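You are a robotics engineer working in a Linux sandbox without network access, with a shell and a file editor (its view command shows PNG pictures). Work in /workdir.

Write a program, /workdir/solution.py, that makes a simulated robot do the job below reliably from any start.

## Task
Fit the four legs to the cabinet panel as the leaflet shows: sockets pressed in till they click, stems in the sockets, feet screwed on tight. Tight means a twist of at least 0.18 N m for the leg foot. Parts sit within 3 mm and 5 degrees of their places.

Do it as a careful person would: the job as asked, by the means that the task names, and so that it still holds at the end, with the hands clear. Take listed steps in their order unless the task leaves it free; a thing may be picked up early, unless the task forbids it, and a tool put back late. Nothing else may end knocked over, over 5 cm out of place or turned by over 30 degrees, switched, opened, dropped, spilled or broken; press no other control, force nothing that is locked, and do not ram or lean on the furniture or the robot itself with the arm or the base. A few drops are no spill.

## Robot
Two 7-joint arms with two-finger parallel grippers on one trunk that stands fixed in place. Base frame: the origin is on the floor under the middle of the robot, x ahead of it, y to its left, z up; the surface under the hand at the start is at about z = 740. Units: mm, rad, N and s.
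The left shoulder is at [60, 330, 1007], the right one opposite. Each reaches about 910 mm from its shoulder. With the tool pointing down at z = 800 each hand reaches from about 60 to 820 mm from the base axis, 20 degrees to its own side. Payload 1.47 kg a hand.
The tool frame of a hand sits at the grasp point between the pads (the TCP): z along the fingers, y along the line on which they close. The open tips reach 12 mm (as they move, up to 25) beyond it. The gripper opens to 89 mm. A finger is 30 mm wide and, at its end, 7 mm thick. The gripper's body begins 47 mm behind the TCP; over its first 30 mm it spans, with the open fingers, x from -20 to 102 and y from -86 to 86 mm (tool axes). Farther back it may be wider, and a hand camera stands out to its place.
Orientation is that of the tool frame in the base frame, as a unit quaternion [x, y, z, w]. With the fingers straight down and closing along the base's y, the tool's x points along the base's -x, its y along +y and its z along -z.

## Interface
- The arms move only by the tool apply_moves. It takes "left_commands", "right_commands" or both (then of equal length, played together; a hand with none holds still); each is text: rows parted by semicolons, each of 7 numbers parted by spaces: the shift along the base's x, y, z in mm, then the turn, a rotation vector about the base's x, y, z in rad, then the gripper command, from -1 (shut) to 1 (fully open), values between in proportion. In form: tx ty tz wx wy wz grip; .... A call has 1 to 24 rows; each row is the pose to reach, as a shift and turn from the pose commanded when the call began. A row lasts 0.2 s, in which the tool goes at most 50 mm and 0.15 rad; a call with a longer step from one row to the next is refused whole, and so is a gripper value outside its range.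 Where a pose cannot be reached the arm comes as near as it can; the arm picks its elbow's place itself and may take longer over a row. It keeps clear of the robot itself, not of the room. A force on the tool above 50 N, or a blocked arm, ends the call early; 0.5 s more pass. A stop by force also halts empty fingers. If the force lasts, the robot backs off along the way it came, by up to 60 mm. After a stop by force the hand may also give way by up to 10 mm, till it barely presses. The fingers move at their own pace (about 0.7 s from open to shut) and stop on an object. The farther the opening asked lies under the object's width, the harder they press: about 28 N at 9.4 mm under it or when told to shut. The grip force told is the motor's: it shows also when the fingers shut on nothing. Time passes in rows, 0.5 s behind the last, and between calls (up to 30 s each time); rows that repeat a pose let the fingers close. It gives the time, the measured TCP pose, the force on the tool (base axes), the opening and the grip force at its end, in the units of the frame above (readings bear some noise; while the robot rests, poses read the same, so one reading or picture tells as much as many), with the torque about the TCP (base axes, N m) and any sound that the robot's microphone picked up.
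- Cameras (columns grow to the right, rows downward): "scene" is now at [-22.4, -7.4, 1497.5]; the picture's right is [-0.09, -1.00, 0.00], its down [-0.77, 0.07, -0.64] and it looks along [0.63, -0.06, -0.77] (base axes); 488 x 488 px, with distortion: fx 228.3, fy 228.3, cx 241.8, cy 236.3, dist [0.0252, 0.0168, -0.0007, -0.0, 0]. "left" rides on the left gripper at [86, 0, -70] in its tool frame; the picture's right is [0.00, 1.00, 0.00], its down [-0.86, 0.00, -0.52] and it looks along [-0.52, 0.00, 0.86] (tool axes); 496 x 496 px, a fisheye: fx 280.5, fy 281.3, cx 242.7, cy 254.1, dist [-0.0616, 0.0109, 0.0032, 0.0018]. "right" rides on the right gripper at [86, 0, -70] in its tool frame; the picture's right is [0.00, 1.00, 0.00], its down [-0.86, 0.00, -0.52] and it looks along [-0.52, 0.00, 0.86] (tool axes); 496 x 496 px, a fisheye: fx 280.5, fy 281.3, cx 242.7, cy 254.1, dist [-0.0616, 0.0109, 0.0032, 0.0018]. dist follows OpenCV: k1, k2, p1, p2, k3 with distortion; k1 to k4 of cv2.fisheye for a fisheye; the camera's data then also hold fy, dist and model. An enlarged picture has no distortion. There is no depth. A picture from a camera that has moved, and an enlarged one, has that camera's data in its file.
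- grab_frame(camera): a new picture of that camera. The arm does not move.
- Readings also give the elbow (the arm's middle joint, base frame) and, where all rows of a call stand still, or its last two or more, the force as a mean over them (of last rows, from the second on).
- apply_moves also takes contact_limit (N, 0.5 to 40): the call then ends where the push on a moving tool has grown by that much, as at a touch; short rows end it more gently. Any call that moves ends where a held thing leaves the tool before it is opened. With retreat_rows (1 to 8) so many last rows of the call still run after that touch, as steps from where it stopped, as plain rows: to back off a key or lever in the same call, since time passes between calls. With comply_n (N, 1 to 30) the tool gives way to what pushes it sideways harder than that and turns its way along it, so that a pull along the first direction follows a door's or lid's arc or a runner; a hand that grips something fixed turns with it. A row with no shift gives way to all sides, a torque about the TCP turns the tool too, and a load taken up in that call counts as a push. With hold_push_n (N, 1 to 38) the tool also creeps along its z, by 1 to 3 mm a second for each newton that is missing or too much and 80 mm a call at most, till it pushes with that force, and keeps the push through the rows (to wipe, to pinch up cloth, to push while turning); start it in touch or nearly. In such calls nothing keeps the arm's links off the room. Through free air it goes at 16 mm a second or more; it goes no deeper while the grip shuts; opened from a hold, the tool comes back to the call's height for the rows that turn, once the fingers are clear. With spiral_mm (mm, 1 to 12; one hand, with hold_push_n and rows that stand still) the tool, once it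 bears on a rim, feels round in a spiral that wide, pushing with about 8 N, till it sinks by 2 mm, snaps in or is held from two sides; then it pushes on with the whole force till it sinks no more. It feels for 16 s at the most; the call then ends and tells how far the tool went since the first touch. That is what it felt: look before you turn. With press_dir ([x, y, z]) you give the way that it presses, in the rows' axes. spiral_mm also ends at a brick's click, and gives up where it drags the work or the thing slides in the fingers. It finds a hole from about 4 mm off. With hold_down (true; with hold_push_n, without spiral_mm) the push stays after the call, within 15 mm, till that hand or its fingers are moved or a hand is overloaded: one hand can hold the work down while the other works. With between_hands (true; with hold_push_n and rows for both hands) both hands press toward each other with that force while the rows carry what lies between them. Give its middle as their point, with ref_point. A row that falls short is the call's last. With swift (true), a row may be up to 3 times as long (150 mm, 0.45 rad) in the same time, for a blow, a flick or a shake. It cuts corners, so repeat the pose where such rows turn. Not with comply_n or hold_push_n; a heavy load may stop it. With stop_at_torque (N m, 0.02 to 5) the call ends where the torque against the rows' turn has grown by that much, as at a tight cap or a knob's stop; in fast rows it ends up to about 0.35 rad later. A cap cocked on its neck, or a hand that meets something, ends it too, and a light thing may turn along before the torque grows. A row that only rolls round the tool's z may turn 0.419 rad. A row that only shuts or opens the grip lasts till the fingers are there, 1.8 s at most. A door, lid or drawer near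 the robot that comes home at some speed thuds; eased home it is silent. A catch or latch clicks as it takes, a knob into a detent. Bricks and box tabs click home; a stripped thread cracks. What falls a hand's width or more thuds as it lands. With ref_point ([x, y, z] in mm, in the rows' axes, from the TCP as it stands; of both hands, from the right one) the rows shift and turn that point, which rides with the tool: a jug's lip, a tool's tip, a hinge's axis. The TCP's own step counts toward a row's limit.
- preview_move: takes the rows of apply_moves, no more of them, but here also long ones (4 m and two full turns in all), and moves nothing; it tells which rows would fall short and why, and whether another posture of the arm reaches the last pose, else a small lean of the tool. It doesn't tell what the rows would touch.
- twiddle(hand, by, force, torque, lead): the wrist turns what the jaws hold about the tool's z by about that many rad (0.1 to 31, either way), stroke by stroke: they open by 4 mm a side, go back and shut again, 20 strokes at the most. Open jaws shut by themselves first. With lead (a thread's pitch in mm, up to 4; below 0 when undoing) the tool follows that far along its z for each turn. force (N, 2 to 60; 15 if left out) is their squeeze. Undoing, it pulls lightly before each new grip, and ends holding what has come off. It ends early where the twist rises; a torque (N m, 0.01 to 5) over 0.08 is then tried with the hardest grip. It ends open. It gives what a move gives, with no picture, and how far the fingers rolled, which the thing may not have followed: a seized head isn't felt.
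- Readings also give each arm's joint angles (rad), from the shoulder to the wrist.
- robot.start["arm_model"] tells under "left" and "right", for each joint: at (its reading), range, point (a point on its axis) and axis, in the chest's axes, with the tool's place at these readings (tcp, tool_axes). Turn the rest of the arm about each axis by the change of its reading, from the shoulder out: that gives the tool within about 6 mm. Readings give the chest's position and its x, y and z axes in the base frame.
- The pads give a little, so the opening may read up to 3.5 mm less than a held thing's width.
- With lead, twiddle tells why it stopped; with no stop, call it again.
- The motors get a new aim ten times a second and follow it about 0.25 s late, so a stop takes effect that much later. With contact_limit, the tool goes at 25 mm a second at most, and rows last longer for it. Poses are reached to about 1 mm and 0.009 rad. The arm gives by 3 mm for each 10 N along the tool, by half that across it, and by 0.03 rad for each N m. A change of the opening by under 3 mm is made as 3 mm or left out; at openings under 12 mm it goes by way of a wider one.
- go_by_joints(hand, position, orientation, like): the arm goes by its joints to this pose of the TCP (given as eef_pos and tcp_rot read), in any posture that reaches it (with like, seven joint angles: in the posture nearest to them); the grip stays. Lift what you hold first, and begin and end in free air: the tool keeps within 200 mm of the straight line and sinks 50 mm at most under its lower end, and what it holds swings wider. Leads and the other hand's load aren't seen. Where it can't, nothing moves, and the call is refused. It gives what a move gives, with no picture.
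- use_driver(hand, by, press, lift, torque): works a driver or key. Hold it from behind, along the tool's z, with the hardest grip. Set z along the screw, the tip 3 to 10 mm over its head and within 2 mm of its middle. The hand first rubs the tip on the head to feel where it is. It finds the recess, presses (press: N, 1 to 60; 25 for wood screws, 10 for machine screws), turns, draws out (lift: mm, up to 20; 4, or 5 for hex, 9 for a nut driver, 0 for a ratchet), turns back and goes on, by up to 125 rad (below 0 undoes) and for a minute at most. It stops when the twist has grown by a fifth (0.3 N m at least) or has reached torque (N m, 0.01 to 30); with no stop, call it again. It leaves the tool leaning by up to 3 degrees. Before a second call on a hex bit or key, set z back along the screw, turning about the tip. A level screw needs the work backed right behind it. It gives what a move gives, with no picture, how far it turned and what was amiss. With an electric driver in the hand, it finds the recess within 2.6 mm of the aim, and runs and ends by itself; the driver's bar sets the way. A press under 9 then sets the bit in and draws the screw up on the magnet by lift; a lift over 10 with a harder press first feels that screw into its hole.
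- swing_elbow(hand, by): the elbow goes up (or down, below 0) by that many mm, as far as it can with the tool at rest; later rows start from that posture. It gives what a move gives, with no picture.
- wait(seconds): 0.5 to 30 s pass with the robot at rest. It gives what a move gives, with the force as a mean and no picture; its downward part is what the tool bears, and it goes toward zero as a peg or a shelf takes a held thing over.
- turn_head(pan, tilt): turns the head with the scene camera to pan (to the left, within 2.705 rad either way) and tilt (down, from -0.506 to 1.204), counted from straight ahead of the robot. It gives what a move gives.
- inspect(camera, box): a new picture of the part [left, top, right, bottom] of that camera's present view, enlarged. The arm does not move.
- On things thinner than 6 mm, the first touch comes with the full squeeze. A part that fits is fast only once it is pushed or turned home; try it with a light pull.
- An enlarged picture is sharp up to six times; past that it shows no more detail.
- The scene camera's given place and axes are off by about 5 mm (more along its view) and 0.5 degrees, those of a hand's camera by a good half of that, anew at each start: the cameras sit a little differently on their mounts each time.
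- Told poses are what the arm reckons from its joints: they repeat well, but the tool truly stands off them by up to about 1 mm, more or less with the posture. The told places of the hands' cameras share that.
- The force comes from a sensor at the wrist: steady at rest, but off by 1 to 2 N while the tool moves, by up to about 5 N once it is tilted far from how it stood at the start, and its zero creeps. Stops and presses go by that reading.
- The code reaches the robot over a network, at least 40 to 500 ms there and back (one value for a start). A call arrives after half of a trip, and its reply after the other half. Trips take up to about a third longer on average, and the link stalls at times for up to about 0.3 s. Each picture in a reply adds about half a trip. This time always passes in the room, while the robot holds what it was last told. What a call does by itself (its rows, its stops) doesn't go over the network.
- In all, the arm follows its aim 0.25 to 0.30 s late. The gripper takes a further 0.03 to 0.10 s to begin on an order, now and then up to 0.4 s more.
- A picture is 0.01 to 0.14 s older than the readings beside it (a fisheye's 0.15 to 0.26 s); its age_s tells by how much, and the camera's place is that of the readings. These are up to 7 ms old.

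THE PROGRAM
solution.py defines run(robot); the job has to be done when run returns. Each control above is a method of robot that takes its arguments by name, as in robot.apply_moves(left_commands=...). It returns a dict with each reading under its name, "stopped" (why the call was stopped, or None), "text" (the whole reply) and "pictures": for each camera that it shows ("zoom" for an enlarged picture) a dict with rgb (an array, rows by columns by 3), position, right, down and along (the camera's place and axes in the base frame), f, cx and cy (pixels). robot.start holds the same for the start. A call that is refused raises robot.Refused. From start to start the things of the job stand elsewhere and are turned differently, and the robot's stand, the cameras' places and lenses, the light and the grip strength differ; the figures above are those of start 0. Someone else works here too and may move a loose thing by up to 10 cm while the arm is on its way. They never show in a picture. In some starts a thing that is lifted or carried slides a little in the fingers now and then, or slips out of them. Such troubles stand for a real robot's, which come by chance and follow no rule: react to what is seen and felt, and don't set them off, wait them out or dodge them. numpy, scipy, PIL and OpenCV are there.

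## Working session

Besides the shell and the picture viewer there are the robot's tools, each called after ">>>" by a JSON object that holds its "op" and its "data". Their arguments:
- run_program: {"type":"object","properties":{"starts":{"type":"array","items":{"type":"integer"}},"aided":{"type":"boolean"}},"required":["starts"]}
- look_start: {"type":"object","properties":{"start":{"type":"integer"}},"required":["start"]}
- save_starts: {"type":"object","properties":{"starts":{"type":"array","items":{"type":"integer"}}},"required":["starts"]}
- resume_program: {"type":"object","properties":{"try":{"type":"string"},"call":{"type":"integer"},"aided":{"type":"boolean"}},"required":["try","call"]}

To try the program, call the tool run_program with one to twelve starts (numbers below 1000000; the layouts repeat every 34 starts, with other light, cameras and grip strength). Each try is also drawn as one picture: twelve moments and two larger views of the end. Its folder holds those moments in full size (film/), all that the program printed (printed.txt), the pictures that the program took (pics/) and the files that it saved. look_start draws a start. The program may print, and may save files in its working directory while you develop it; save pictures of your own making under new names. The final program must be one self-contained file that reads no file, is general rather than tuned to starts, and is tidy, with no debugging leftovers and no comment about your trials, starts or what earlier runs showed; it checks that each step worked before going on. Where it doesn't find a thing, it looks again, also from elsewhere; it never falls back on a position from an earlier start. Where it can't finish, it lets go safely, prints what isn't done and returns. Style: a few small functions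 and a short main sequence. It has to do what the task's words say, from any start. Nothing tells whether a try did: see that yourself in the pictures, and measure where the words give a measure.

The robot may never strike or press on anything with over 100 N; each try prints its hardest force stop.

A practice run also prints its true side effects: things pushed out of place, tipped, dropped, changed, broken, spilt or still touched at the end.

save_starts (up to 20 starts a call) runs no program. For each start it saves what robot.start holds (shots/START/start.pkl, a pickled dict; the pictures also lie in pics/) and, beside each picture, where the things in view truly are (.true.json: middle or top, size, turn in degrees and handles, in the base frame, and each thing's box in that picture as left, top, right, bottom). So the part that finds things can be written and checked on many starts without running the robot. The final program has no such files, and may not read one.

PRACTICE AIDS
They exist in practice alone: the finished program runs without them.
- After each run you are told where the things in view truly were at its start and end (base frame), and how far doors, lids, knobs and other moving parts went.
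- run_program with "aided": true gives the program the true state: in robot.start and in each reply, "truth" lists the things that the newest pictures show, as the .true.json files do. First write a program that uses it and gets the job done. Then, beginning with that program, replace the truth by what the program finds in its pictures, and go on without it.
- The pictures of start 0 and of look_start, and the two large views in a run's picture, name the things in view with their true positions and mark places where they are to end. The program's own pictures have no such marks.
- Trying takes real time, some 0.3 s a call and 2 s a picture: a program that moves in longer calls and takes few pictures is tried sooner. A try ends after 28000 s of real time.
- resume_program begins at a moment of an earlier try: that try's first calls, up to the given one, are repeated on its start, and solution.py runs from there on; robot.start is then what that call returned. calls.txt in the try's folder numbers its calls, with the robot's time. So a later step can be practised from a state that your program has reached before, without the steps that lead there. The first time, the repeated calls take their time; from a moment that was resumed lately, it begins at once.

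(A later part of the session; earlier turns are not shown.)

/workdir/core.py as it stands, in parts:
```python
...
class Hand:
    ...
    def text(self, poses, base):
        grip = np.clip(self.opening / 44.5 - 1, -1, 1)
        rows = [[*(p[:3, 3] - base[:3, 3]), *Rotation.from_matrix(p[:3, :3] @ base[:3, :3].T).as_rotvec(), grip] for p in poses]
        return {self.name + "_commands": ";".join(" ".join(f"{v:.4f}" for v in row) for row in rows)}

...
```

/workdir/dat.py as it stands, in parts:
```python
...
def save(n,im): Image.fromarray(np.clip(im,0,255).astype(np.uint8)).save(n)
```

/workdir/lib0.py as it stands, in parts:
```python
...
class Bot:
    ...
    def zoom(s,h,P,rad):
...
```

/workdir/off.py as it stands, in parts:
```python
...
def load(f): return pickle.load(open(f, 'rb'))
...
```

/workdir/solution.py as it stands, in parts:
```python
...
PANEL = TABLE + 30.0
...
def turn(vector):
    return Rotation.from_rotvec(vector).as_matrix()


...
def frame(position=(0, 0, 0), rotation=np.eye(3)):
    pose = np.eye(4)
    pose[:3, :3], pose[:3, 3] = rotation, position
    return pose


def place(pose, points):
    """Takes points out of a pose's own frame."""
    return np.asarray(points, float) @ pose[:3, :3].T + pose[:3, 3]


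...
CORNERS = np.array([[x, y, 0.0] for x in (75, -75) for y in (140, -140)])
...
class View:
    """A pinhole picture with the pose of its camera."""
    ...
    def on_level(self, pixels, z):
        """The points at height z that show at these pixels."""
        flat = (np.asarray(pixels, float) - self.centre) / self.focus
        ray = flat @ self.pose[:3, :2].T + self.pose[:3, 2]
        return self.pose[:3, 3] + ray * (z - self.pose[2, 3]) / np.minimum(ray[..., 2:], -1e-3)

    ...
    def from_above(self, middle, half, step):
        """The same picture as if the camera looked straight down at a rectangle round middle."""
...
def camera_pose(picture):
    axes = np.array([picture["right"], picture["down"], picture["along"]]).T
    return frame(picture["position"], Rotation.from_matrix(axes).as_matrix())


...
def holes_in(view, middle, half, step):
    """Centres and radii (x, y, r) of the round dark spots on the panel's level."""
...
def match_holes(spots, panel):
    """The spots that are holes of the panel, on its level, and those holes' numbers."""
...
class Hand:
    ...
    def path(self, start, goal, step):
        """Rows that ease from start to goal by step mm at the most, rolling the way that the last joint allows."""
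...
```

>>> {"op": "run_program", "data": {"starts": [32,33,136,139,143,147,150,153,155,158,161,164]}}

```text
start 32: the program ran to its end; ended at 1066 s after 489 calls; force stops 0; side effects: none; picture: runs/030_start32/film.png
truly, at the start (base frame, mm): leg stem middle [676.0, -332.0, 790.0], turned -109.0 degrees; leg stem middle [533.0, -355.0, 790.0], turned 75.0 degrees; leg stem middle [537.0, -417.0, 790.0], turned -176.0 degrees; leg stem middle [640.0, -461.0, 790.0], turned -155.0 degrees; leg socket middle [510.0, 345.0, 757.0], turned -13.0 degrees; leg foot middle [707.0, -238.0, 755.0], turned -121.0 degrees; leg socket middle [632.0, 309.0, 757.0], turned 57.0 degrees; leg foot middle [438.0, -69.0, 755.0], turned -116.0 degrees; leg socket middle [622.0, 548.0, 757.0], turned -113.0 degrees; leg foot middle [461.0, -215.0, 755.0], turned 62.0 degrees; leg socket middle [758.0, 438.0, 757.0], turned -133.0 degrees; leg foot middle [836.0, -260.0, 755.0], turned -145.0 degrees
truly, at the end (base frame, mm): leg stem middle [690.0, -90.0, 825.0], turned -92.0 degrees; leg stem middle [540.0, -90.0, 825.0], turned 147.0 degrees; leg stem middle [690.0, 190.0, 825.0], turned -93.0 degrees; leg stem middle [540.0, 190.0, 825.0], turned -93.0 degrees; leg socket middle [690.0, 190.0, 778.0], turned -90.0 degrees; leg foot middle [690.0, -90.0, 875.0], turned -107.0 degrees; leg socket middle [690.0, -90.0, 778.0], turned -90.0 degrees; leg foot middle [540.0, 190.0, 875.0], turned 42.0 degrees; leg socket middle [540.0, -90.0, 778.0], turned -90.0 degrees; leg foot middle [690.0, 190.0, 875.0], turned 116.0 degrees; leg socket middle [540.0, 190.0, 778.0], turned -90.0 degrees; leg foot middle [540.0, -90.0, 875.0], turned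 -110.0 degrees
Leg 1: socket pressed in till it clicked.
Leg 3: socket pressed in till it clicked.
Leg 4: socket pressed in till it clicked.
Leg 2: socket pressed in till it clicked.
Leg 2: stem pushed into its socket.
Leg 4: stem pushed into its socket.
Leg 1: stem pushed into its socket.
Leg 3: stem pushed into its socket.
Leg 1: foot screwed on with 0.26 N m.
Leg 3: foot screwed on with 0.28 N m.
Leg 2: foot screwed on with 0.26 N m.
Leg 4: foot screwed on with 0.27 N m.

start 33: the program ran to its end; ended at 1047 s after 516 calls; force stops 0; side effects: none; picture: runs/030_start33/film.png
truly, at the start (base frame, mm): leg stem middle [456.0, -178.0, 790.0], turned -27.0 degrees; leg stem middle [816.0, -340.0, 790.0], turned -10.0 degrees; leg stem middle [684.0, -289.0, 790.0], turned 66.0 degrees; leg stem middle [777.0, -242.0, 790.0], turned -120.0 degrees; leg socket middle [560.0, 364.0, 757.0], turned 70.0 degrees; leg foot middle [479.0, -271.0, 755.0], turned -117.0 degrees; leg socket middle [456.0, 194.0, 758.0], turned -108.0 degrees; leg foot middle [462.0, -438.0, 755.0], turned -139.0 degrees; leg socket middle [702.0, 357.0, 757.0], turned -104.0 degrees; leg foot middle [587.0, -230.0, 755.0], turned -97.0 degrees; leg socket middle [552.0, 458.0, 757.0], turned 91.0 degrees; leg foot middle [617.0, -384.0, 755.0], turned -102.0 degrees
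truly, at the end (base frame, mm): leg stem middle [690.0, 190.0, 825.0], turned 28.0 degrees; leg stem middle [540.0, 190.0, 825.0], turned 27.0 degrees; leg stem middle [690.0, -90.0, 825.0], turned 87.0 degrees; leg stem middle [540.0, -90.0, 825.0], turned -93.0 degrees; leg socket middle [540.0, 190.0, 778.0], turned 90.0 degrees; leg foot middle [540.0, -90.0, 875.0], turned -98.0 degrees; leg socket middle [690.0, -90.0, 778.0], turned -90.0 degrees; leg foot middle [540.0, 190.0, 875.0], turned 48.0 degrees; leg socket middle [690.0, 190.0, 778.0], turned -90.0 degrees; leg foot middle [690.0, -90.0, 875.0], turned -85.0 degrees; leg socket middle [540.0, -90.0, 778.0], turned 90.0 degrees; leg foot middle [689.0, 190.0, 875.0], turned -106.0 degrees
Trying again: the socket does not sit straight in the fingers.
Leg 2: socket pressed in till it clicked.
Leg 1: socket pressed in till it clicked.
Leg 3: socket pressed in till it clicked.
Leg 4: socket pressed in till it clicked.
Leg 1: stem pushed into its socket.
Leg 2: stem pushed into its socket.
Leg 4: stem pushed into its socket.
Leg 3: stem pushed into its socket.
Leg 2: foot screwed on with 0.27 N m.
Leg 4: foot screwed on with 0.27 N m.
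Leg 1: foot screwed on with 0.27 N m.
Leg 3: foot screwed on with 0.26 N m.

start 136: the program ran to its end; ended at 1179 s after 531 calls; force stops 0; side effects: none; picture: runs/030_start136/film.png
truly, at the start (base frame, mm): leg stem middle [723.0, -472.0, 790.0], turned -67.0 degrees; leg stem middle [459.0, -544.0, 790.0], turned -87.0 degrees; leg stem middle [767.0, -230.0, 790.0], turned -145.0 degrees; leg stem middle [520.0, -342.0, 790.0], turned 154.0 degrees; leg socket middle [519.0, 245.0, 757.0], turned 4.0 degrees; leg foot middle [447.0, -42.0, 755.0], turned -111.0 degrees; leg socket middle [542.0, 443.0, 757.0], turned 104.0 degrees; leg foot middle [437.0, -449.0, 755.0], turned -90.0 degrees; leg socket middle [639.0, 227.0, 757.0], turned 3.0 degrees; leg foot middle [646.0, -327.0, 755.0], turned 157.0 degrees; leg socket middle [516.0, 329.0, 757.0], turned 35.0 degrees; leg foot middle [736.0, -343.0, 755.0], turned 78.0 degrees
truly, at the end (base frame, mm): leg stem middle [540.0, -190.0, 825.0], turned -33.0 degrees; leg stem middle [540.0, 90.0, 825.0], turned -32.0 degrees; leg stem middle [690.0, 90.0, 825.0], turned -153.0 degrees; leg stem middle [690.0, -190.0, 825.0], turned 148.0 degrees; leg socket middle [540.0, 90.0, 778.0], turned 90.0 degrees; leg foot middle [690.0, 90.0, 875.0], turned -117.0 degrees; leg socket middle [540.0, -190.0, 778.0], turned 90.0 degrees; leg foot middle [540.0, 90.0, 875.0], turned -26.0 degrees; leg socket middle [690.0, 90.0, 778.0], turned 90.0 degrees; leg foot middle [690.0, -190.0, 875.0], turned -170.0 degrees; leg socket middle [690.0, -190.0, 778.0], turned -90.0 degrees; leg foot middle [540.0, -190.0, 875.0], turned 101.0 degrees
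Leg 1: socket pressed in till it clicked.
Leg 3: socket pressed in till it clicked.
Leg 2: socket pressed in till it clicked.
Leg 4: socket pressed in till it clicked.
Leg 2: stem pushed into its socket.
Leg 4: stem pushed into its socket.
Leg 3: stem pushed into its socket.
Leg 1: stem pushed into its socket.
Trying again: the fingers met something on their way to the foot.
Leg 1: foot screwed on with 0.28 N m.
Leg 2: foot screwed on with 0.31 N m.
Leg 4: foot screwed on with 0.30 N m.
Leg 3: foot screwed on with 0.27 N m.

start 139: the program ran to its end; ended at 1440 s after 631 calls; force stops 0; side effects: none; picture: runs/030_start139/film.png
truly, at the start (base frame, mm): leg stem middle [521.0, -326.0, 790.0], turned 143.0 degrees; leg stem middle [851.0, -195.0, 790.0], turned -62.0 degrees; leg stem middle [880.0, -314.0, 790.0], turned -105.0 degrees; leg stem middle [508.0, -390.0, 790.0], turned 115.0 degrees; leg socket middle [731.0, 337.0, 757.0], turned 108.0 degrees; leg foot middle [597.0, -248.0, 755.0], turned -49.0 degrees; leg socket middle [481.0, 336.0, 757.0], turned 88.0 degrees; leg foot middle [445.0, -100.0, 755.0], turned -9.0 degrees; leg socket middle [634.0, 329.0, 757.0], turned -98.0 degrees; leg foot middle [699.0, -303.0, 755.0], turned 26.0 degrees; leg socket middle [724.0, 450.0, 757.0], turned -94.0 degrees; leg foot middle [465.0, -226.0, 755.0], turned -1.0 degrees
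truly, at the end (base frame, mm): leg stem middle [690.0, -90.0, 825.0], turned 147.0 degrees; leg stem middle [690.0, 190.0, 825.0], turned -93.0 degrees; leg stem middle [540.0, 190.0, 825.0], turned -153.0 degrees; leg stem middle [540.0, -90.0, 825.0], turned 147.0 degrees; leg socket middle [540.0, -90.0, 778.0], turned 90.0 degrees; leg foot middle [540.0, 190.0, 875.0], turned 108.0 degrees; leg socket middle [540.0, 190.0, 778.0], turned 90.0 degrees; leg foot middle [689.0, 190.0, 876.0], turned 167.0 degrees; leg socket middle [690.0, 190.0, 778.0], turned -90.0 degrees; leg foot middle [690.0, -90.0, 875.0], turned 58.0 degrees; leg socket middle [690.0, -90.0, 778.0], turned -90.0 degrees; leg foot middle [540.0, -90.0, 875.0], turned -7.0 degrees
Leg 1: socket pressed in till it clicked.
Leg 3: socket pressed in till it clicked.
Leg 4: socket pressed in till it clicked.
Leg 2: socket pressed in till it clicked.
Leg 2: stem pushed into its socket.
Leg 4: stem pushed into its socket.
Leg 1: stem pushed into its socket.
Trying again: the stem does not sit straight in the fingers.
Leg 3: stem pushed into its socket.
Trying again: the grip missed the foot.
Leg 1: foot screwed on with 0.29 N m.
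Trying again: the right hand was stopped: stopped in row 10 (right hand): the held thing left the tool; the commanded pose is now the measured one.
Leg 2: foot screwed on with 0.30 N m.
Leg 4: foot screwed on with 0.26 N m.
Leg 3: foot screwed on with 0.26 N m.

start 143: the program ran to its end; ended at 1055 s after 490 calls; force stops 0; side effects: none; picture: runs/030_start143/film.png
truly, at the start (base frame, mm): leg stem middle [430.0, -146.0, 790.0], turned 78.0 degrees; leg stem middle [490.0, -503.0, 790.0], turned -87.0 degrees; leg stem middle [668.0, -279.0, 790.0], turned 88.0 degrees; leg stem middle [810.0, -295.0, 790.0], turned 141.0 degrees; leg socket middle [654.0, 212.0, 757.0], turned -172.0 degrees; leg foot middle [452.0, -314.0, 755.0], turned -90.0 degrees; leg socket middle [552.0, 436.0, 757.0], turned -17.0 degrees; leg foot middle [673.0, -501.0, 755.0], turned -168.0 degrees; leg socket middle [709.0, 308.0, 757.0], turned -145.0 degrees; leg foot middle [781.0, -392.0, 755.0], turned 101.0 degrees; leg socket middle [535.0, 296.0, 757.0], turned 149.0 degrees; leg foot middle [546.0, -354.0, 755.0], turned -139.0 degrees
truly, at the end (base frame, mm): leg stem middle [690.0, 90.0, 825.0], turned 87.0 degrees; leg stem middle [540.0, -190.0, 825.0], turned -33.0 degrees; leg stem middle [690.0, -190.0, 825.0], turned 87.0 degrees; leg stem middle [540.0, 90.0, 825.0], turned 147.0 degrees; leg socket middle [690.0, 90.0, 778.0], turned -90.0 degrees; leg foot middle [690.0, -190.0, 875.0], turned -75.0 degrees; leg socket middle [540.0, -190.0, 778.0], turned -90.0 degrees; leg foot middle [540.0, 90.0, 875.0], turned -101.0 degrees; leg socket middle [690.0, -190.0, 778.0], turned 90.0 degrees; leg foot middle [690.0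, 90.0, 875.0], turned 148.0 degrees; leg socket middle [540.0, 90.0, 778.0], turned 90.0 degrees; leg foot middle [540.0, -190.0, 875.0], turned -116.0 degrees
Leg 1: socket pressed in till it clicked.
Leg 3: socket pressed in till it clicked.
Leg 2: socket pressed in till it clicked.
Leg 4: socket pressed in till it clicked.
Leg 1: stem pushed into its socket.
Leg 2: stem pushed into its socket.
Leg 4: stem pushed into its socket.
Leg 3: stem pushed into its socket.
Leg 2: foot screwed on with 0.28 N m.
Leg 4: foot screwed on with 0.26 N m.
Leg 3: foot screwed on with 0.26 N m.
Leg 1: foot screwed on with 0.27 N m.

start 147: the program ran to its end; ended at 947 s after 439 calls; force stops 0; side effects: none; picture: runs/030_start147/film.png
truly, at the start (base frame, mm): leg stem middle [553.0, -391.0, 790.0], turned 73.0 degrees; leg stem middle [550.0, -485.0, 790.0], turned -96.0 degrees; leg stem middle [895.0, -390.0, 790.0], turned 176.0 degrees; leg stem middle [752.0, -290.0, 790.0], turned -130.0 degrees; leg socket middle [476.0, 240.0, 757.0], turned -170.0 degrees; leg foot middle [417.0, -186.0, 755.0], turned -69.0 degrees; leg socket middle [543.0, 500.0, 757.0], turned -21.0 degrees; leg foot middle [615.0, -305.0, 755.0], turned 28.0 degrees; leg socket middle [569.0, 297.0, 757.0], turned -1.0 degrees; leg foot middle [729.0, -400.0, 755.0], turned -89.0 degrees; leg socket middle [666.0, 297.0, 757.0], turned 99.0 degrees; leg foot middle [467.0, -303.0, 755.0], turned 67.0 degrees
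truly, at the end (base frame, mm): leg stem middle [540.0, -140.0, 825.0], turned 147.0 degrees; leg stem middle [540.0, 140.0, 825.0], turned -33.0 degrees; leg stem middle [690.0, 140.0, 825.0], turned 149.0 degrees; leg stem middle [690.0, -140.0, 825.0], turned -92.0 degrees; leg socket middle [690.0, -140.0, 778.0], turned 90.0 degrees; leg foot middle [690.0, 140.0, 875.0], turned -18.0 degrees; leg socket middle [540.0, -140.0, 778.0], turned -90.0 degrees; leg foot middle [540.0, -140.0, 875.0], turned 58.0 degrees; leg socket middle [540.0, 140.0, 778.0], turned 90.0 degrees; leg foot middle [540.0, 140.0, 876.0], turned -35.0 degrees; leg socket middle [690.0, 140.0, 778.0], turned 90.0 degrees; leg foot middle [690.0, -140.0, 875.0], turned 90.0 degrees
Leg 2: socket pressed in till it clicked.
Leg 1: socket pressed in till it clicked.
Leg 3: socket pressed in till it clicked.
Leg 4: socket pressed in till it clicked.
Leg 2: stem pushed into its socket.
Leg 4: stem pushed into its socket.
Leg 3: stem pushed into its socket.
Leg 1: stem pushed into its socket.
Leg 1: foot screwed on with 0.27 N m.
Leg 2: foot screwed on with 0.28 N m.
Leg 4: foot screwed on with 0.27 N m.
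Leg 3: foot screwed on with 0.26 N m.

start 150: the program ran to its end; ended at 1114 s after 525 calls; force stops 0; side effects: none; picture: runs/030_start150/film.png
truly, at the start (base frame, mm): leg stem middle [645.0, -181.0, 790.0], turned -76.0 degrees; leg stem middle [654.0, -390.0, 790.0], turned 5.0 degrees; leg stem middle [724.0, -448.0, 790.0], turned 145.0 degrees; leg stem middle [755.0, -266.0, 790.0], turned -142.0 degrees; leg socket middle [454.0, 431.0, 757.0], turned -155.0 degrees; leg foot middle [493.0, -340.0, 755.0], turned -99.0 degrees; leg socket middle [673.0, 415.0, 757.0], turned -132.0 degrees; leg foot middle [661.0, -313.0, 755.0], turned -7.0 degrees; leg socket middle [576.0, 355.0, 757.0], turned 117.0 degrees; leg foot middle [554.0, -239.0, 755.0], turned 121.0 degrees; leg socket middle [636.0, 525.0, 757.0], turned 45.0 degrees; leg foot middle [465.0, -225.0, 755.0], turned -92.0 degrees
truly, at the end (base frame, mm): leg stem middle [690.0, -90.0, 825.0], turned -93.0 degrees; leg stem middle [690.0, 190.0, 825.0], turned 87.0 degrees; leg stem middle [540.0, 190.0, 825.0], turned 147.0 degrees; leg stem middle [540.0, -90.0, 825.0], turned -153.0 degrees; leg socket middle [540.0, -90.0, 778.0], turned -90.0 degrees; leg foot middle [540.0, 190.0, 875.0], turned -22.0 degrees; leg socket middle [540.0, 190.0, 778.0], turned -90.0 degrees; leg foot middle [540.0, -90.0, 875.0], turned 25.0 degrees; leg socket middle [690.0, 190.0, 778.0], turned 90.0 degrees; leg foot middle [690.0, -90.0, 875.0], turned 135.0 degrees; leg socket middle [690.0, -90.0, 778.0], turned -90.0 degrees; leg foot middle [690.0, 190.0, 875.0], turned -39.0 degrees
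Leg 1: socket pressed in till it clicked.
Leg 3: socket pressed in till it clicked.
Leg 4: socket pressed in till it clicked.
Trying again: the grip missed the socket.
Leg 2: socket pressed in till it clicked.
Leg 2: stem pushed into its socket.
Leg 4: stem pushed into its socket.
Leg 1: stem pushed into its socket.
Leg 3: stem pushed into its socket.
Leg 1: foot screwed on with 0.27 N m.
Leg 2: foot screwed on with 0.27 N m.
Leg 4: foot screwed on with 0.26 N m.
Leg 3: foot screwed on with 0.26 N m.

start 153: the program ran to its end; ended at 1219 s after 560 calls; force stops 0; side effects: none; picture: runs/030_start153/film.png
truly, at the start (base frame, mm): leg stem middle [553.0, -188.0, 790.0], turned -31.0 degrees; leg stem middle [620.0, -406.0, 790.0], turned 105.0 degrees; leg stem middle [647.0, -300.0, 790.0], turned 65.0 degrees; leg stem middle [719.0, -304.0, 790.0], turned 78.0 degrees; leg socket middle [533.0, 405.0, 757.0], turned 69.0 degrees; leg foot middle [452.0, -173.0, 755.0], turned 149.0 degrees; leg socket middle [491.0, 532.0, 757.0], turned -152.0 degrees; leg foot middle [504.0, -272.0, 755.0], turned 102.0 degrees; leg socket middle [656.0, 377.0, 757.0], turned 114.0 degrees; leg foot middle [434.0, 34.0, 755.0], turned -70.0 degrees; leg socket middle [764.0, 519.0, 757.0], turned -159.0 degrees; leg foot middle [664.0, -173.0, 755.0], turned -155.0 degrees
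truly, at the end (base frame, mm): leg stem middle [690.0, -40.0, 825.0], turned -33.0 degrees; leg stem middle [540.0, 240.0, 825.0], turned -153.0 degrees; leg stem middle [540.0, -40.0, 825.0], turned 87.0 degrees; leg stem middle [690.0, 240.0, 825.0], turned 147.0 degrees; leg socket middle [540.0, 240.0, 778.0], turned 90.0 degrees; leg foot middle [540.0, 240.0, 875.0], turned -156.0 degrees; leg socket middle [540.0, -40.0, 778.0], turned -90.0 degrees; leg foot middle [540.0, -40.0, 875.0], turned 129.0 degrees; leg socket middle [690.0, 240.0, 778.0], turned 90.0 degrees; leg foot middle [690.0, 240.0, 875.0], turned -72.0 degrees; leg socket middle [690.0, -40.0, 778.0], turned -90.0 degrees; leg foot middle [689.0, -40.0, 875.0], turned -123.0 degrees
Leg 1: socket pressed in till it clicked.
Leg 3: socket pressed in till it clicked.
Trying again: the left hand was stopped: stopped in row 12 (left hand): the held thing left the tool; the commanded pose is now the measured one.
Leg 4: socket pressed in till it clicked.
Trying again: the grip missed the socket.
Leg 2: socket pressed in till it clicked.
Leg 2: stem pushed into its socket.
Leg 4: stem pushed into its socket.
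Leg 1: stem pushed into its socket.
Leg 3: stem pushed into its socket.
Leg 1: foot screwed on with 0.29 N m.
Leg 3: foot screwed on with 0.27 N m.
Leg 2: foot screwed on with 0.30 N m.
Leg 4: foot screwed on with 0.27 N m.

start 155: the program ran to its end; ended at 1140 s after 523 calls; force stops 0; side effects: none; picture: runs/030_start155/film.png
truly, at the start (base frame, mm): leg stem middle [464.0, 241.0, 790.0], turned 2.0 degrees; leg stem middle [575.0, -24.0, 790.0], turned 1.0 degrees; leg stem middle [835.0, 25.0, 790.0], turned -26.0 degrees; leg stem middle [826.0, -108.0, 790.0], turned 129.0 degrees; leg socket middle [472.0, 523.0, 757.0], turned 155.0 degrees; leg foot middle [462.0, -74.0, 755.0], turned 85.0 degrees; leg socket middle [475.0, 620.0, 757.0], turned -149.0 degrees; leg foot middle [594.0, -222.0, 755.0], turned -106.0 degrees; leg socket middle [719.0, 546.0, 757.0], turned 21.0 degrees; leg foot middle [570.0, -119.0, 755.0], turned -99.0 degrees; leg socket middle [610.0, 572.0, 757.0], turned 132.0 degrees; leg foot middle [439.0, 129.0, 755.0], turned -63.0 degrees
truly, at the end (base frame, mm): leg stem middle [690.0, 390.0, 825.0], turned 27.0 degrees; leg stem middle [540.0, 110.0, 825.0], turned 27.0 degrees; leg stem middle [540.0, 390.0, 825.0], turned -93.0 degrees; leg stem middle [690.0, 110.0, 825.0], turned 27.0 degrees; leg socket middle [690.0, 390.0, 778.0], turned 90.0 degrees; leg foot middle [540.0, 390.0, 875.0], turned 146.0 degrees; leg socket middle [540.0, 110.0, 778.0], turned 90.0 degrees; leg foot middle [540.0, 110.0, 875.0], turned -70.0 degrees; leg socket middle [690.0, 110.0, 778.0], turned 90.0 degrees; leg foot middle [690.0, 110.0, 875.0], turned -67.0 degrees; leg socket middle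 [540.0, 390.0, 778.0], turned 90.0 degrees; leg foot middle [690.0, 390.0, 875.0], turned 113.0 degrees
Trying again: the place for the socket was not seen.
Leg 1: socket pressed in till it clicked.
Leg 3: socket pressed in till it clicked.
Leg 2: socket pressed in till it clicked.
Leg 4: socket pressed in till it clicked.
Leg 1: stem pushed into its socket.
Leg 4: stem pushed into its socket.
Leg 3: stem pushed into its socket.
Trying again: the right hand was stopped: stopped in row 15 (right hand): the held thing left the tool; the commanded pose is now the measured one.
Leg 2: stem pushed into its socket.
Leg 1: foot screwed on with 0.26 N m.
Leg 3: foot screwed on with 0.26 N m.
Leg 2: foot screwed on with 0.28 N m.
Leg 4: foot screwed on with 0.26 N m.

start 158: the program ran to its end; ended at 1061 s after 499 calls; force stops 0; side effects: none; picture: runs/030_start158/film.png
truly, at the start (base frame, mm): leg stem middle [624.0, -221.0, 790.0], turned 156.0 degrees; leg stem middle [899.0, -233.0, 790.0], turned -85.0 degrees; leg stem middle [635.0, -361.0, 790.0], turned 135.0 degrees; leg stem middle [543.0, -253.0, 790.0], turned -85.0 degrees; leg socket middle [450.0, 144.0, 758.0], turned -129.0 degrees; leg foot middle [458.0, -395.0, 755.0], turned -54.0 degrees; leg socket middle [542.0, 358.0, 757.0], turned -142.0 degrees; leg foot middle [445.0, -240.0, 755.0], turned 175.0 degrees; leg socket middle [712.0, 348.0, 757.0], turned -108.0 degrees; leg foot middle [773.0, -83.0, 755.0], turned 91.0 degrees; leg socket middle [536.0, 503.0, 757.0], turned 171.0 degrees; leg foot middle [426.0, -116.0, 755.0], turned 102.0 degrees
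truly, at the end (base frame, mm): leg stem middle [690.0, -90.0, 825.0], turned 147.0 degrees; leg stem middle [540.0, 190.0, 825.0], turned 27.0 degrees; leg stem middle [690.0, 190.0, 825.0], turned -153.0 degrees; leg stem middle [540.0, -90.0, 825.0], turned -93.0 degrees; leg socket middle [690.0, -90.0, 778.0], turned 90.0 degrees; leg foot middle [540.0, -90.0, 875.0], turned -3.0 degrees; leg socket middle [540.0, 190.0, 778.0], turned -90.0 degrees; leg foot middle [540.0, 190.0, 875.0], turned -136.0 degrees; leg socket middle [690.0, 190.0, 778.0], turned -90.0 degrees; leg foot middle [690.0, -90.0, 875.0], turned 88.0 degrees; leg socket middle [540.0, -90.0, 778.0], turned 90.0 degrees; leg foot middle [690.0, 190.0, 875.0], turned 125.0 degrees
Trying again: the socket does not sit straight in the fingers.
Leg 2: socket pressed in till it clicked.
Leg 1: socket pressed in till it clicked.
Leg 3: socket pressed in till it clicked.
Leg 4: socket pressed in till it clicked.
Leg 2: stem pushed into its socket.
Leg 4: stem pushed into its socket.
Leg 1: stem pushed into its socket.
Leg 3: stem pushed into its socket.
Leg 2: foot screwed on with 0.26 N m.
Leg 1: foot screwed on with 0.27 N m.
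Leg 3: foot screwed on with 0.27 N m.
Leg 4: foot screwed on with 0.27 N m.

start 161: the program ran to its end; ended at 1256 s after 569 calls; force stops 0; side effects: none; picture: runs/030_start161/film.png
truly, at the start (base frame, mm): leg stem middle [647.0, -234.0, 790.0], turned 6.0 degrees; leg stem middle [771.0, -29.0, 790.0], turned 171.0 degrees; leg stem middle [456.0, -76.0, 790.0], turned -63.0 degrees; leg stem middle [701.0, -165.0, 790.0], turned 17.0 degrees; leg socket middle [456.0, 352.0, 758.0], turned 65.0 degrees; leg foot middle [555.0, -211.0, 755.0], turned 14.0 degrees; leg socket middle [456.0, 227.0, 758.0], turned -44.0 degrees; leg foot middle [605.0, -365.0, 755.0], turned -35.0 degrees; leg socket middle [650.0, 401.0, 758.0], turned 70.0 degrees; leg foot middle [912.0, -213.0, 755.0], turned -43.0 degrees; leg socket middle [482.0, 618.0, 757.0], turned 157.0 degrees; leg foot middle [542.0, -122.0, 755.0], turned 88.0 degrees
truly, at the end (base frame, mm): leg stem middle [690.0, 10.0, 825.0], turned 27.0 degrees; leg stem middle [540.0, 290.0, 825.0], turned -153.0 degrees; leg stem middle [690.0, 290.0, 825.0], turned -33.0 degrees; leg stem middle [540.0, 10.0, 825.0], turned 27.0 degrees; leg socket middle [690.0, 290.0, 778.0], turned 90.0 degrees; leg foot middle [540.0, 10.0, 875.0], turned 35.0 degrees; leg socket middle [690.0, 10.0, 778.0], turned -90.0 degrees; leg foot middle [540.0, 290.0, 875.0], turned 45.0 degrees; leg socket middle [540.0, 10.0, 778.0], turned 90.0 degrees; leg foot middle [690.0, 10.0, 875.0], turned 72.0 degrees; leg socket middle [540.0, 290.0, 778.0], turned 90.0 degrees; leg foot middle [690.0, 290.0, 875.0], turned 166.0 degrees
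Trying again: the socket does not sit straight in the fingers.
Leg 1: socket pressed in till it clicked.
Leg 3: socket pressed in till it clicked.
Leg 2: socket pressed in till it clicked.
Leg 4: socket pressed in till it clicked.
Leg 1: stem pushed into its socket.
Leg 4: stem pushed into its socket.
Leg 3: stem pushed into its socket.
Leg 2: stem pushed into its socket.
Leg 1: foot screwed on with 0.28 N m.
Leg 4: foot screwed on with 0.30 N m.
Leg 3: foot screwed on with 0.27 N m.
Leg 2: foot screwed on with 0.27 N m.

start 164: the program ran to its end; ended at 1084 s after 507 calls; force stops 0; side effects: none; picture: runs/030_start164/film.png
truly, at the start (base frame, mm): leg stem middle [728.0, -202.0, 790.0], turned -174.0 degrees; leg stem middle [719.0, -84.0, 790.0], turned -43.0 degrees; leg stem middle [428.0, -68.0, 790.0], turned 13.0 degrees; leg stem middle [714.0, -268.0, 790.0], turned 69.0 degrees; leg socket middle [531.0, 449.0, 757.0], turned -121.0 degrees; leg foot middle [458.0, 27.0, 755.0], turned 69.0 degrees; leg socket middle [453.0, 302.0, 758.0], turned -123.0 degrees; leg foot middle [438.0, -205.0, 755.0], turned 76.0 degrees; leg socket middle [628.0, 469.0, 757.0], turned 76.0 degrees; leg foot middle [615.0, -125.0, 755.0], turned -31.0 degrees; leg socket middle [513.0, 578.0, 757.0], turned 126.0 degrees; leg foot middle [524.0, -143.0, 755.0], turned 25.0 degrees
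truly, at the end (base frame, mm): leg stem middle [540.0, 290.0, 825.0], turned -153.0 degrees; leg stem middle [540.0, 10.0, 825.0], turned -33.0 degrees; leg stem middle [690.0, 290.0, 825.0], turned 27.0 degrees; leg stem middle [690.0, 10.0, 825.0], turned 147.0 degrees; leg socket middle [690.0, 290.0, 778.0], turned -90.0 degrees; leg foot middle [690.0, 10.0, 875.0], turned -75.0 degrees; leg socket middle [690.0, 10.0, 778.0], turned -90.0 degrees; leg foot middle [540.0, 290.0, 875.0], turned 134.0 degrees; leg socket middle [540.0, 290.0, 778.0], turned 90.0 degrees; leg foot middle [540.0, 10.0, 875.0], turned -35.0 degrees; leg socket middle [540.0, 10.0, 778.0], turned 90.0 degrees; leg foot middle [690.0, 290.0, 875.0], turned 73.0 degrees
Trying again: the grip missed the socket.
Leg 1: socket pressed in till it clicked.
Leg 3: socket pressed in till it clicked.
Leg 2: socket pressed in till it clicked.
Leg 4: socket pressed in till it clicked.
Leg 1: stem pushed into its socket.
Leg 4: stem pushed into its socket.
Leg 3: stem pushed into its socket.
Leg 2: stem pushed into its socket.
Leg 1: foot screwed on with 0.29 N m.
Leg 3: foot screwed on with 0.26 N m.
Leg 4: foot screwed on with 0.28 N m.
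Leg 2: foot screwed on with 0.28 N m.
```

```bash
cd /workdir && mkdir -p old/v8 && cp a_geo.py b_vis.py c_hand.py d_job.py z_dev.py solution.py old/v8/ && cat a_geo.py b_vis.py c_hand.py d_job.py | grep -v '# DEV$' | cmp - solution.py && echo "solution.py is the final build"; ls runs/030_start155 runs/030_start155/film; ls runs/030_start155/pics | head -40; sed -n 1,5p runs/030_start155/calls.txt | cut -c1-200
```

```text
solution.py is the final build
runs/030_start155:
calls.txt
film
film.png
pics
printed.txt
solution.py

runs/030_start155/film:
00_0s.png
01_34s.png
02_72s.png
03_125s.png
04_178s.png
05_256s.png
06_364s.png
07_507s.png
08_719s.png
09_851s.png
10_998s.png
11_1140s.png
000_left.json
000_left.png
000_right.json
000_right.png
000_scene.json
000_scene.png
005_scene.json
005_scene.png
006_zoom.json
006_zoom.png
011_zoom.json
011_zoom.png
015_zoom.json
015_zoom.png
019_zoom.json
019_zoom.png
023_zoom.json
023_zoom.png
031_zoom.json
031_zoom.png
035_zoom.json
035_zoom.png
039_zoom.json
039_zoom.png
044_zoom.json
044_zoom.png
048_zoom.json
048_zoom.png
049_zoom.json
049_zoom.png
050_zoom.json
050_zoom.png
055_zoom.json
055_zoom.png
065_zoom.json
065_zoom.png
067_zoom.json
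067_zoom.png
071_zoom.json
071_zoom.png
1 6.3 s go_by_joints
2 9.1 s go_by_joints
3 10.3 s turn_head
4 10.5 s grab_frame
5 10.8 s inspect
```

View /workdir/runs/030_start32/film.png

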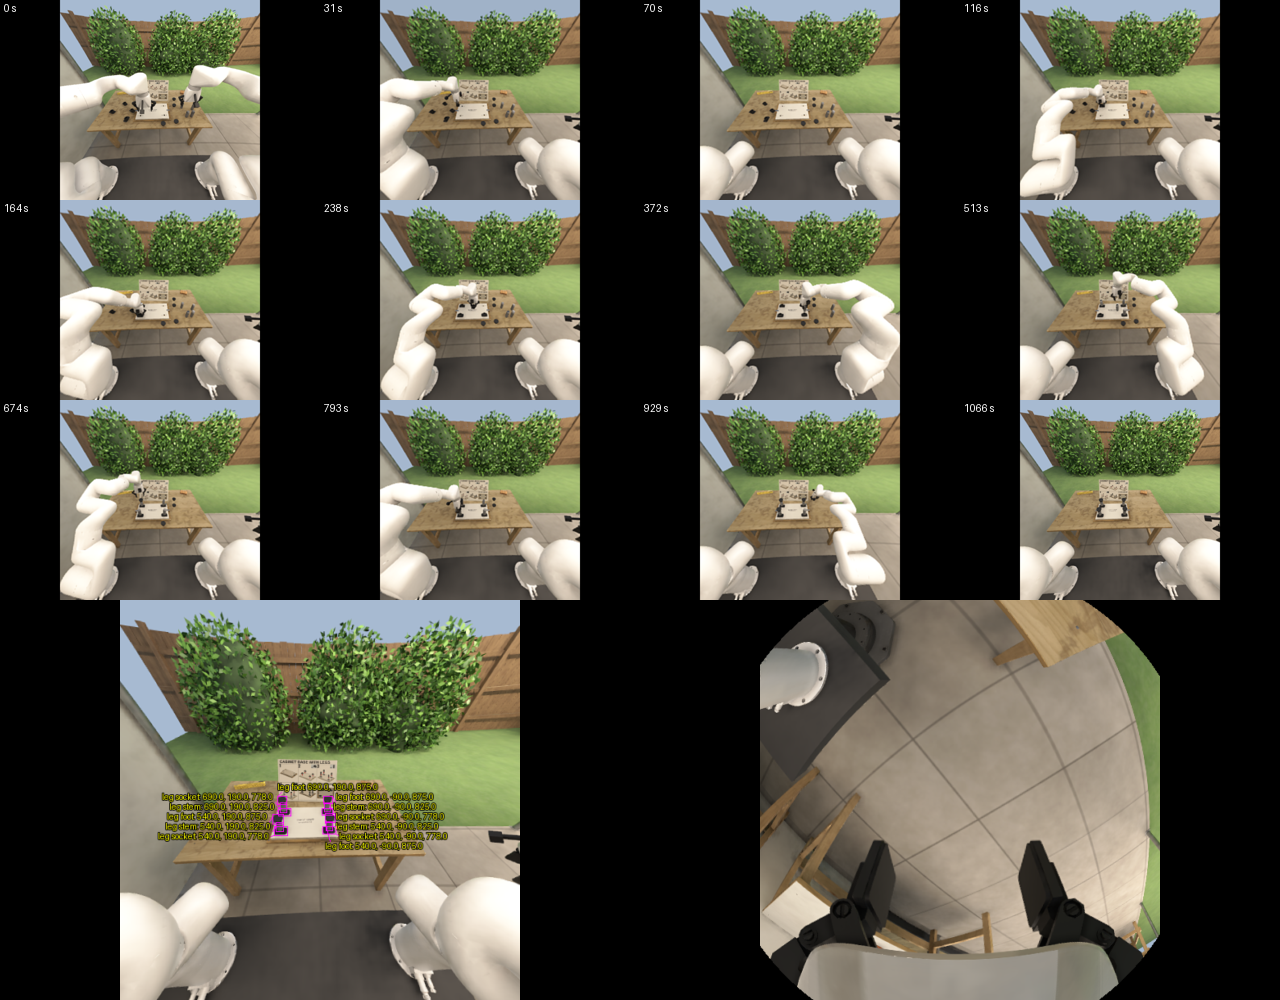

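```bash
cd /workdir && sed -n 48,90p runs/030_start155/calls.txt | tr '\n' ';' | cut -c1-1500; echo; ls runs/030_start155/pics/*.png | sed -n 16,30p; python3 - <<'EOF'
from PIL import Image, ImageDraw
import glob
fs=sorted(glob.glob('/workdir/runs/030_start155/pics/*zoom.png'))[12:20]
W=400
m=Image.new('RGB',(4*W,2*W))
for i,f in enumerate(fs):
    im=Image.open(f).convert('RGB'); im.thumbnail((W,W)); ImageDraw.Draw(im).text((4,4),f.split('/')[-1],fill='red'); m.paste(im,(i%4*W,i//4*W))
m.save('/workdir/tmp/m155.png')
EOF
```

```text
48 110.7 s apply_moves;49 112.2 s wait;50 112.4 s inspect;51 114.1 s wait;52 114.3 s inspect;53 117.5 s apply_moves;54 119.0 s wait;55 119.2 s inspect;56 125.0 s apply_moves;57 126.8 s apply_moves;58 128.1 s apply_moves;59 130.1 s apply_moves;60 131.6 s apply_moves;61 134.8 s go_by_joints;62 135.1 s inspect;63 135.4 s inspect;64 135.7 s inspect;65 140.2 s go_by_joints;66 141.4 s apply_moves;67 142.9 s wait;68 143.1 s inspect;69 145.4 s apply_moves;70 148.3 s apply_moves;71 149.2 s apply_moves;72 150.5 s apply_moves;73 154.3 s apply_moves;74 155.9 s wait;75 156.1 s inspect;76 157.7 s apply_moves;77 159.0 s apply_moves;78 160.0 s apply_moves;79 163.3 s apply_moves;80 167.0 s apply_moves;81 170.8 s apply_moves;82 174.5 s apply_moves;83 177.6 s apply_moves;84 178.7 s apply_moves;85 180.6 s apply_moves;86 182.1 s wait;87 182.3 s inspect;88 185.6 s apply_moves;89 187.1 s wait;90 187.3 s inspect;

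runs/030_start155/pics/050_zoom.png
runs/030_start155/pics/055_zoom.png
runs/030_start155/pics/065_zoom.png
runs/030_start155/pics/067_zoom.png
runs/030_start155/pics/071_zoom.png
runs/030_start155/pics/080_zoom.png
runs/030_start155/pics/081_zoom.png
runs/030_start155/pics/082_zoom.png
runs/030_start155/pics/087_zoom.png
runs/030_start155/pics/095_zoom.png
runs/030_start155/pics/110_zoom.png
runs/030_start155/pics/114_zoom.png
runs/030_start155/pics/122_zoom.png
runs/030_start155/pics/133_zoom.png
runs/030_start155/pics/137_zoom.png
```

View /workdir/tmp/m155.png

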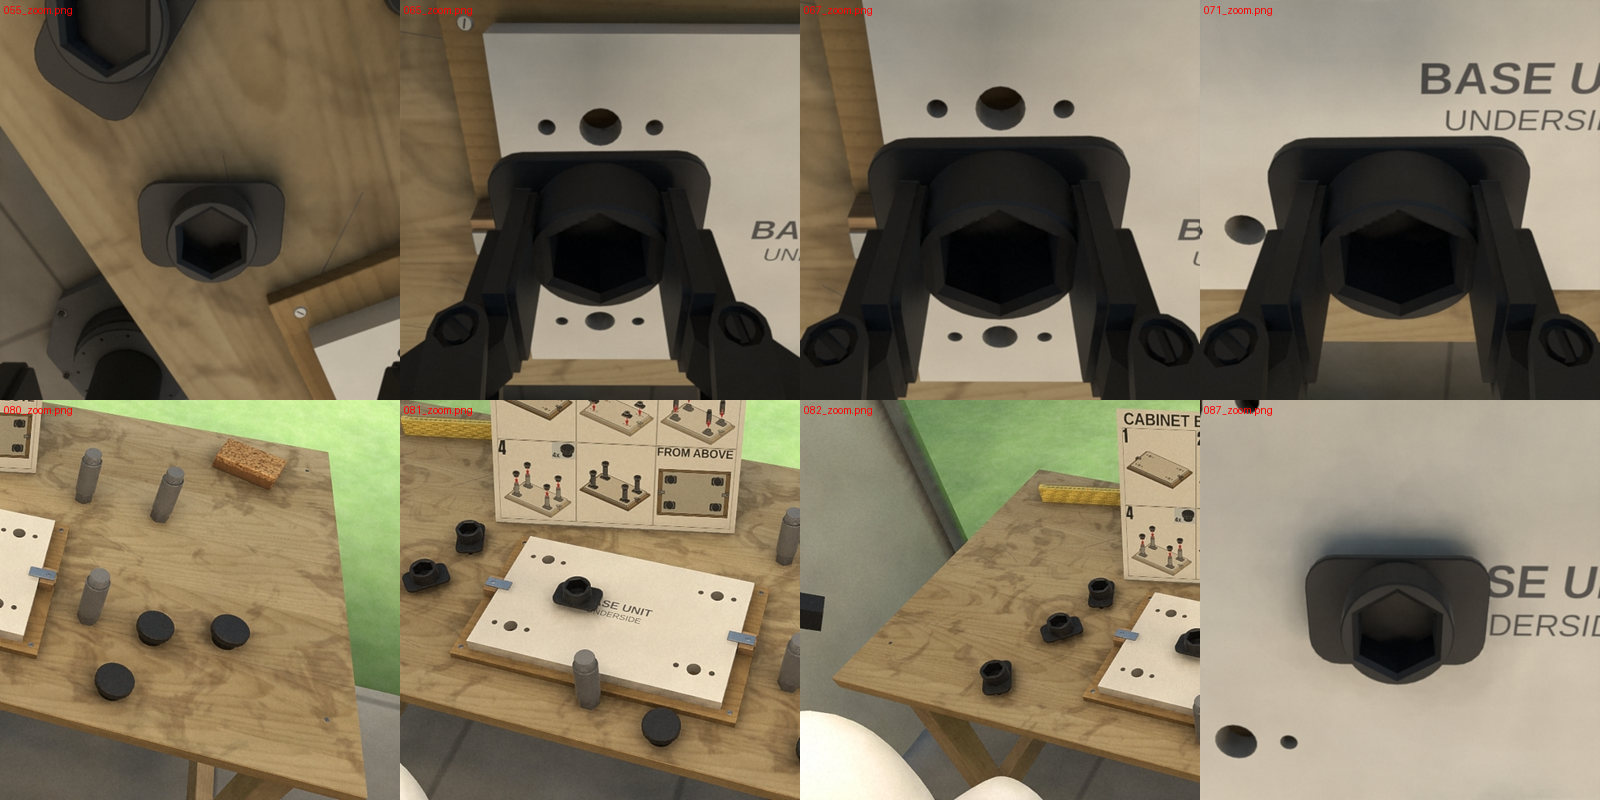

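```bash
cd /workdir && cat runs/030_start155/pics/065_zoom.json | cut -c1-600; cat > tmp/h155.py <<'EOF'
import sys, json; sys.path.insert(0,'/workdir')
import numpy as np, cv2
from PIL import Image
import solution as S
from solution import *
np.set_printoptions(precision=2,suppress=True)
def view_of(p):
    j=json.load(open(p+'.json')); im=np.array(Image.open(p+'.png').convert('RGB')).astype(np.float32)
    return View(im,camera_pose(j),j['f'],[j['cx'],j['cy']])
panel=frame([615,250,PANEL])
outs=[]
for n in ('065','067','095'):
    v=view_of(f'/workdir/runs/030_start155/pics/{n}_zoom')
    mid=place(panel,CORNERS[0]); step=0.2
    print(n, holes_in(v,mid,(30,50),step))
    flat=v.from_above(mid,(30,50),step)
    grey = cv2.GaussianBlur(flat.image.mean(2), (0, 0), 0.7)
    white = cv2.morphologyEx(grey, cv2.MORPH_CLOSE, np.ones((2 * int(14 / step) + 1,) * 2, np.uint8))
    dark = (grey < 0.74 * white) & (white > 0.75 * np.percentile(white, 95))
    for c in cv2.findContours(dark.astype(np.uint8), cv2.RETR_LIST, cv2.CHAIN_APPROX_NONE)[0]:
        if len(c)*step>15:
            pts=flat.on_level(c[:,0],PANEL)[:,:2]
            x,y,_=np.linalg.lstsq(np.c_[2*pts,np.ones(len(pts))],(pts**2).sum(1),rcond=None)[0]
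            r=np.hypot(*(pts-[x,y]).T); print('   ',round(x,1),round(y,1),'r %.2f std %.2f limit %.2f'%(r.mean(),r.std(),0.1+0.45*step+0.02*r.mean()))
    outs.append(np.vstack([flat.image,np.dstack([dark*255]*3)]))
Image.fromarray(np.hstack(outs).clip(0,255).astype(np.uint8)).save('/workdir/tmp/m.png')
EOF
python3 tmp/h155.py
```

```text
{"position": [776.4, 389.6, 931.5], "right": [0.0055, -1.0, 0.0007], "down": [-0.8602, -0.0043, 0.5099], "along": [-0.5099, -0.0034, -0.8602], "f": 477.0, "cx": 248.3, "cy": 178.7, "age_s": 0.192}
065 [[690.13 363.44   4.21]
 [690.05 414.62   4.18]
 [690.1  389.04  10.05]]
    666.8 340.9 r 3.56 std 1.93 limit 0.26
    668.3 355.8 r 9.58 std 0.48 limit 0.38
    690.1 363.4 r 4.21 std 0.05 limit 0.27
    690.1 414.6 r 4.18 std 0.06 limit 0.27
    690.1 389.0 r 10.05 std 0.07 limit 0.39
    690.1 414.6 r 29.80 std 4.49 limit 0.79
067 [[690.1  363.44   4.2 ]
 [690.02 414.65   4.19]
 [690.07 389.06  10.05]]
    666.8 340.9 r 3.56 std 1.93 limit 0.26
    671.3 355.8 r 6.88 std 0.71 limit 0.33
    690.1 363.4 r 4.20 std 0.05 limit 0.27
    690.0 414.7 r 4.19 std 0.06 limit 0.27
    690.1 389.1 r 10.05 std 0.07 limit 0.39
    690.1 413.6 r 30.70 std 4.35 limit 0.80
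095 [[689.99 363.58   4.19]
 [689.9  414.73   4.19]
 [689.97 389.17  10.04]]
    666.4 344.5 r 5.82 std 1.19 limit 0.31
    690.0 363.6 r 4.19 std 0.06 limit 0.27
    689.9 414.7 r 4.19 std 0.05 limit 0.27
    690.0 389.2 r 10.04 std 0.07 limit 0.39
    690.0 418.6 r 26.48 std 4.96 limit 0.72
```

View /workdir/tmp/m.png

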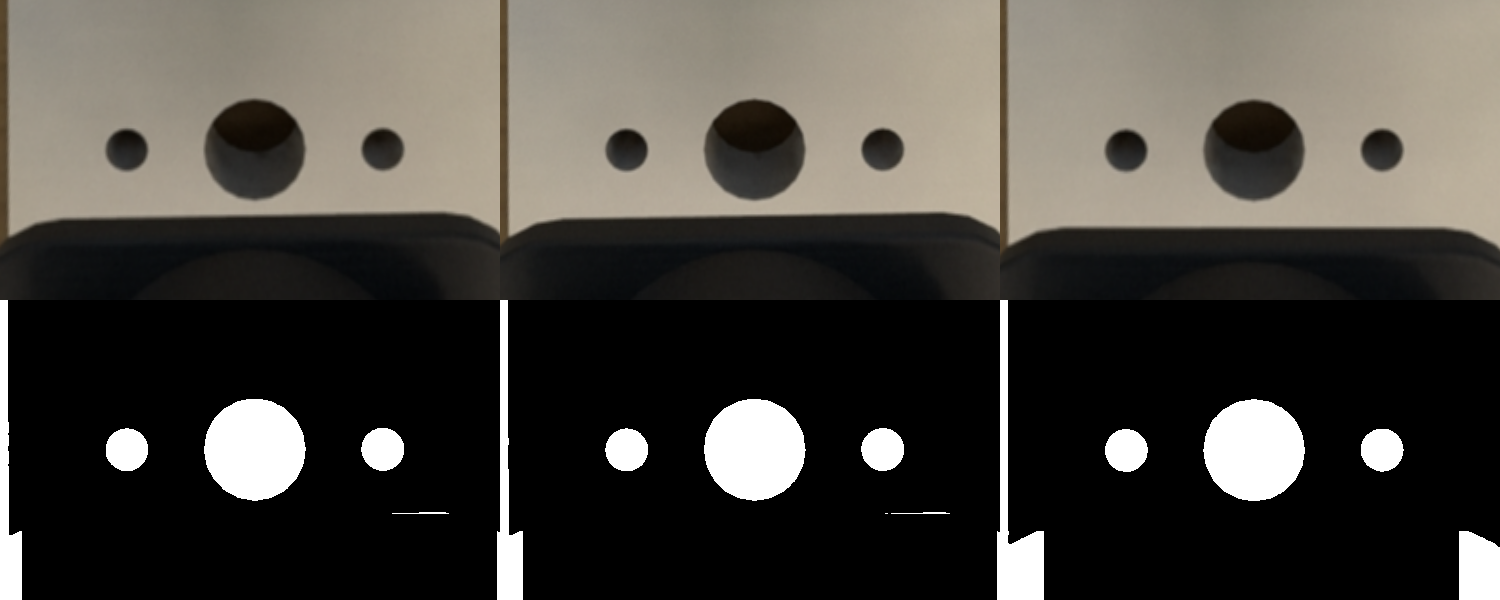

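```bash
cd /workdir && cat > tmp/h155b.py <<'EOF'
import sys, json; sys.path.insert(0,'/workdir')
import numpy as np, cv2
from PIL import Image
from solution import *
np.set_printoptions(precision=2,suppress=True)
j=json.load(open('/workdir/runs/030_start155/pics/065_zoom.json')); im=np.array(Image.open('/workdir/runs/030_start155/pics/065_zoom.png').convert('RGB')).astype(np.float32)
panel=frame([615,250,PANEL]); rng=np.random.default_rng(0); bad=0
for i in range(200):
    v=View(im,camera_pose(j)@frame(rng.normal(0,0.7,3),turn(rng.normal(0,0.003,3))),j['f'],[j['cx'],j['cy']])
    sp=holes_in(v,place(panel,CORNERS[0]),(30,50),0.2); n=match_holes(sp,panel)[1]
    if len(n)<2:
        bad+=1
        if bad<3: print(sp)
print('misses',bad,'of 200')
EOF
python3 tmp/h155b.py
python3 - <<'EOF'
from PIL import Image, ImageDraw
import glob, json, re
# find, in each try, surveys (three scene zooms in a row) and show the pictures just before them
for s in (136,139,150,153,164):
    d=f'/workdir/runs/030_start{s}'
    fs=sorted(glob.glob(d+'/pics/*zoom.png'), key=lambda f:int(f.split('/')[-1].split('_')[0]))
    sc=[json.load(open(f[:-4]+'.json'))['position'][2]>1400 for f in fs]
    idx=[i for i in range(len(fs)-2) if all(sc[i:i+3]) and not sc[i-1]]
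    print(s,[fs[i].split('/')[-1] for i in idx])
EOF
```

```text
[[688.99 355.44  11.77]
 [690.21 414.74   4.18]
 [690.25 363.71   4.19]
 [690.25 389.23  10.02]]
[[684.76 353.52  10.34]
 [687.64 362.15   4.23]
 [687.67 413.55   4.22]
 [687.66 387.86  10.11]]
misses 12 of 200
136 ['048_zoom.png', '221_zoom.png', '334_zoom.png', '348_zoom.png']
139 ['048_zoom.png', '178_zoom.png', '312_zoom.png', '338_zoom.png', '354_zoom.png', '448_zoom.png']
150 ['048_zoom.png', '144_zoom.png', '213_zoom.png', '345_zoom.png']
153 ['048_zoom.png', '120_zoom.png', '200_zoom.png', '265_zoom.png', '398_zoom.png']
164 ['048_zoom.png', '066_zoom.png', '189_zoom.png', '324_zoom.png']
```

```bash
cd /workdir && python3 - <<'EOF'
from PIL import Image, ImageDraw
import glob, json
W=300
rows=[(136,348),(139,354),(150,144),(153,200),(164,66)]
m=Image.new('RGB',(5*W,len(rows)*W))
for r,(s,n) in enumerate(rows):
    d=f'/workdir/runs/030_start{s}'
    fs=sorted(glob.glob(d+'/pics/*zoom.png'), key=lambda f:int(f.split('/')[-1].split('_')[0]))
    i=[int(f.split('/')[-1].split('_')[0]) for f in fs].index(n)
    for c,f in enumerate(fs[i-2:i+3]):
        im=Image.open(f).convert('RGB'); im.thumbnail((W,W)); ImageDraw.Draw(im).text((4,4),f'{s} '+f.split('/')[-1],fill='red'); m.paste(im,(c*W,r*W))
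m.save('/workdir/tmp/m.png')
EOF
```

```text
(no output)
```

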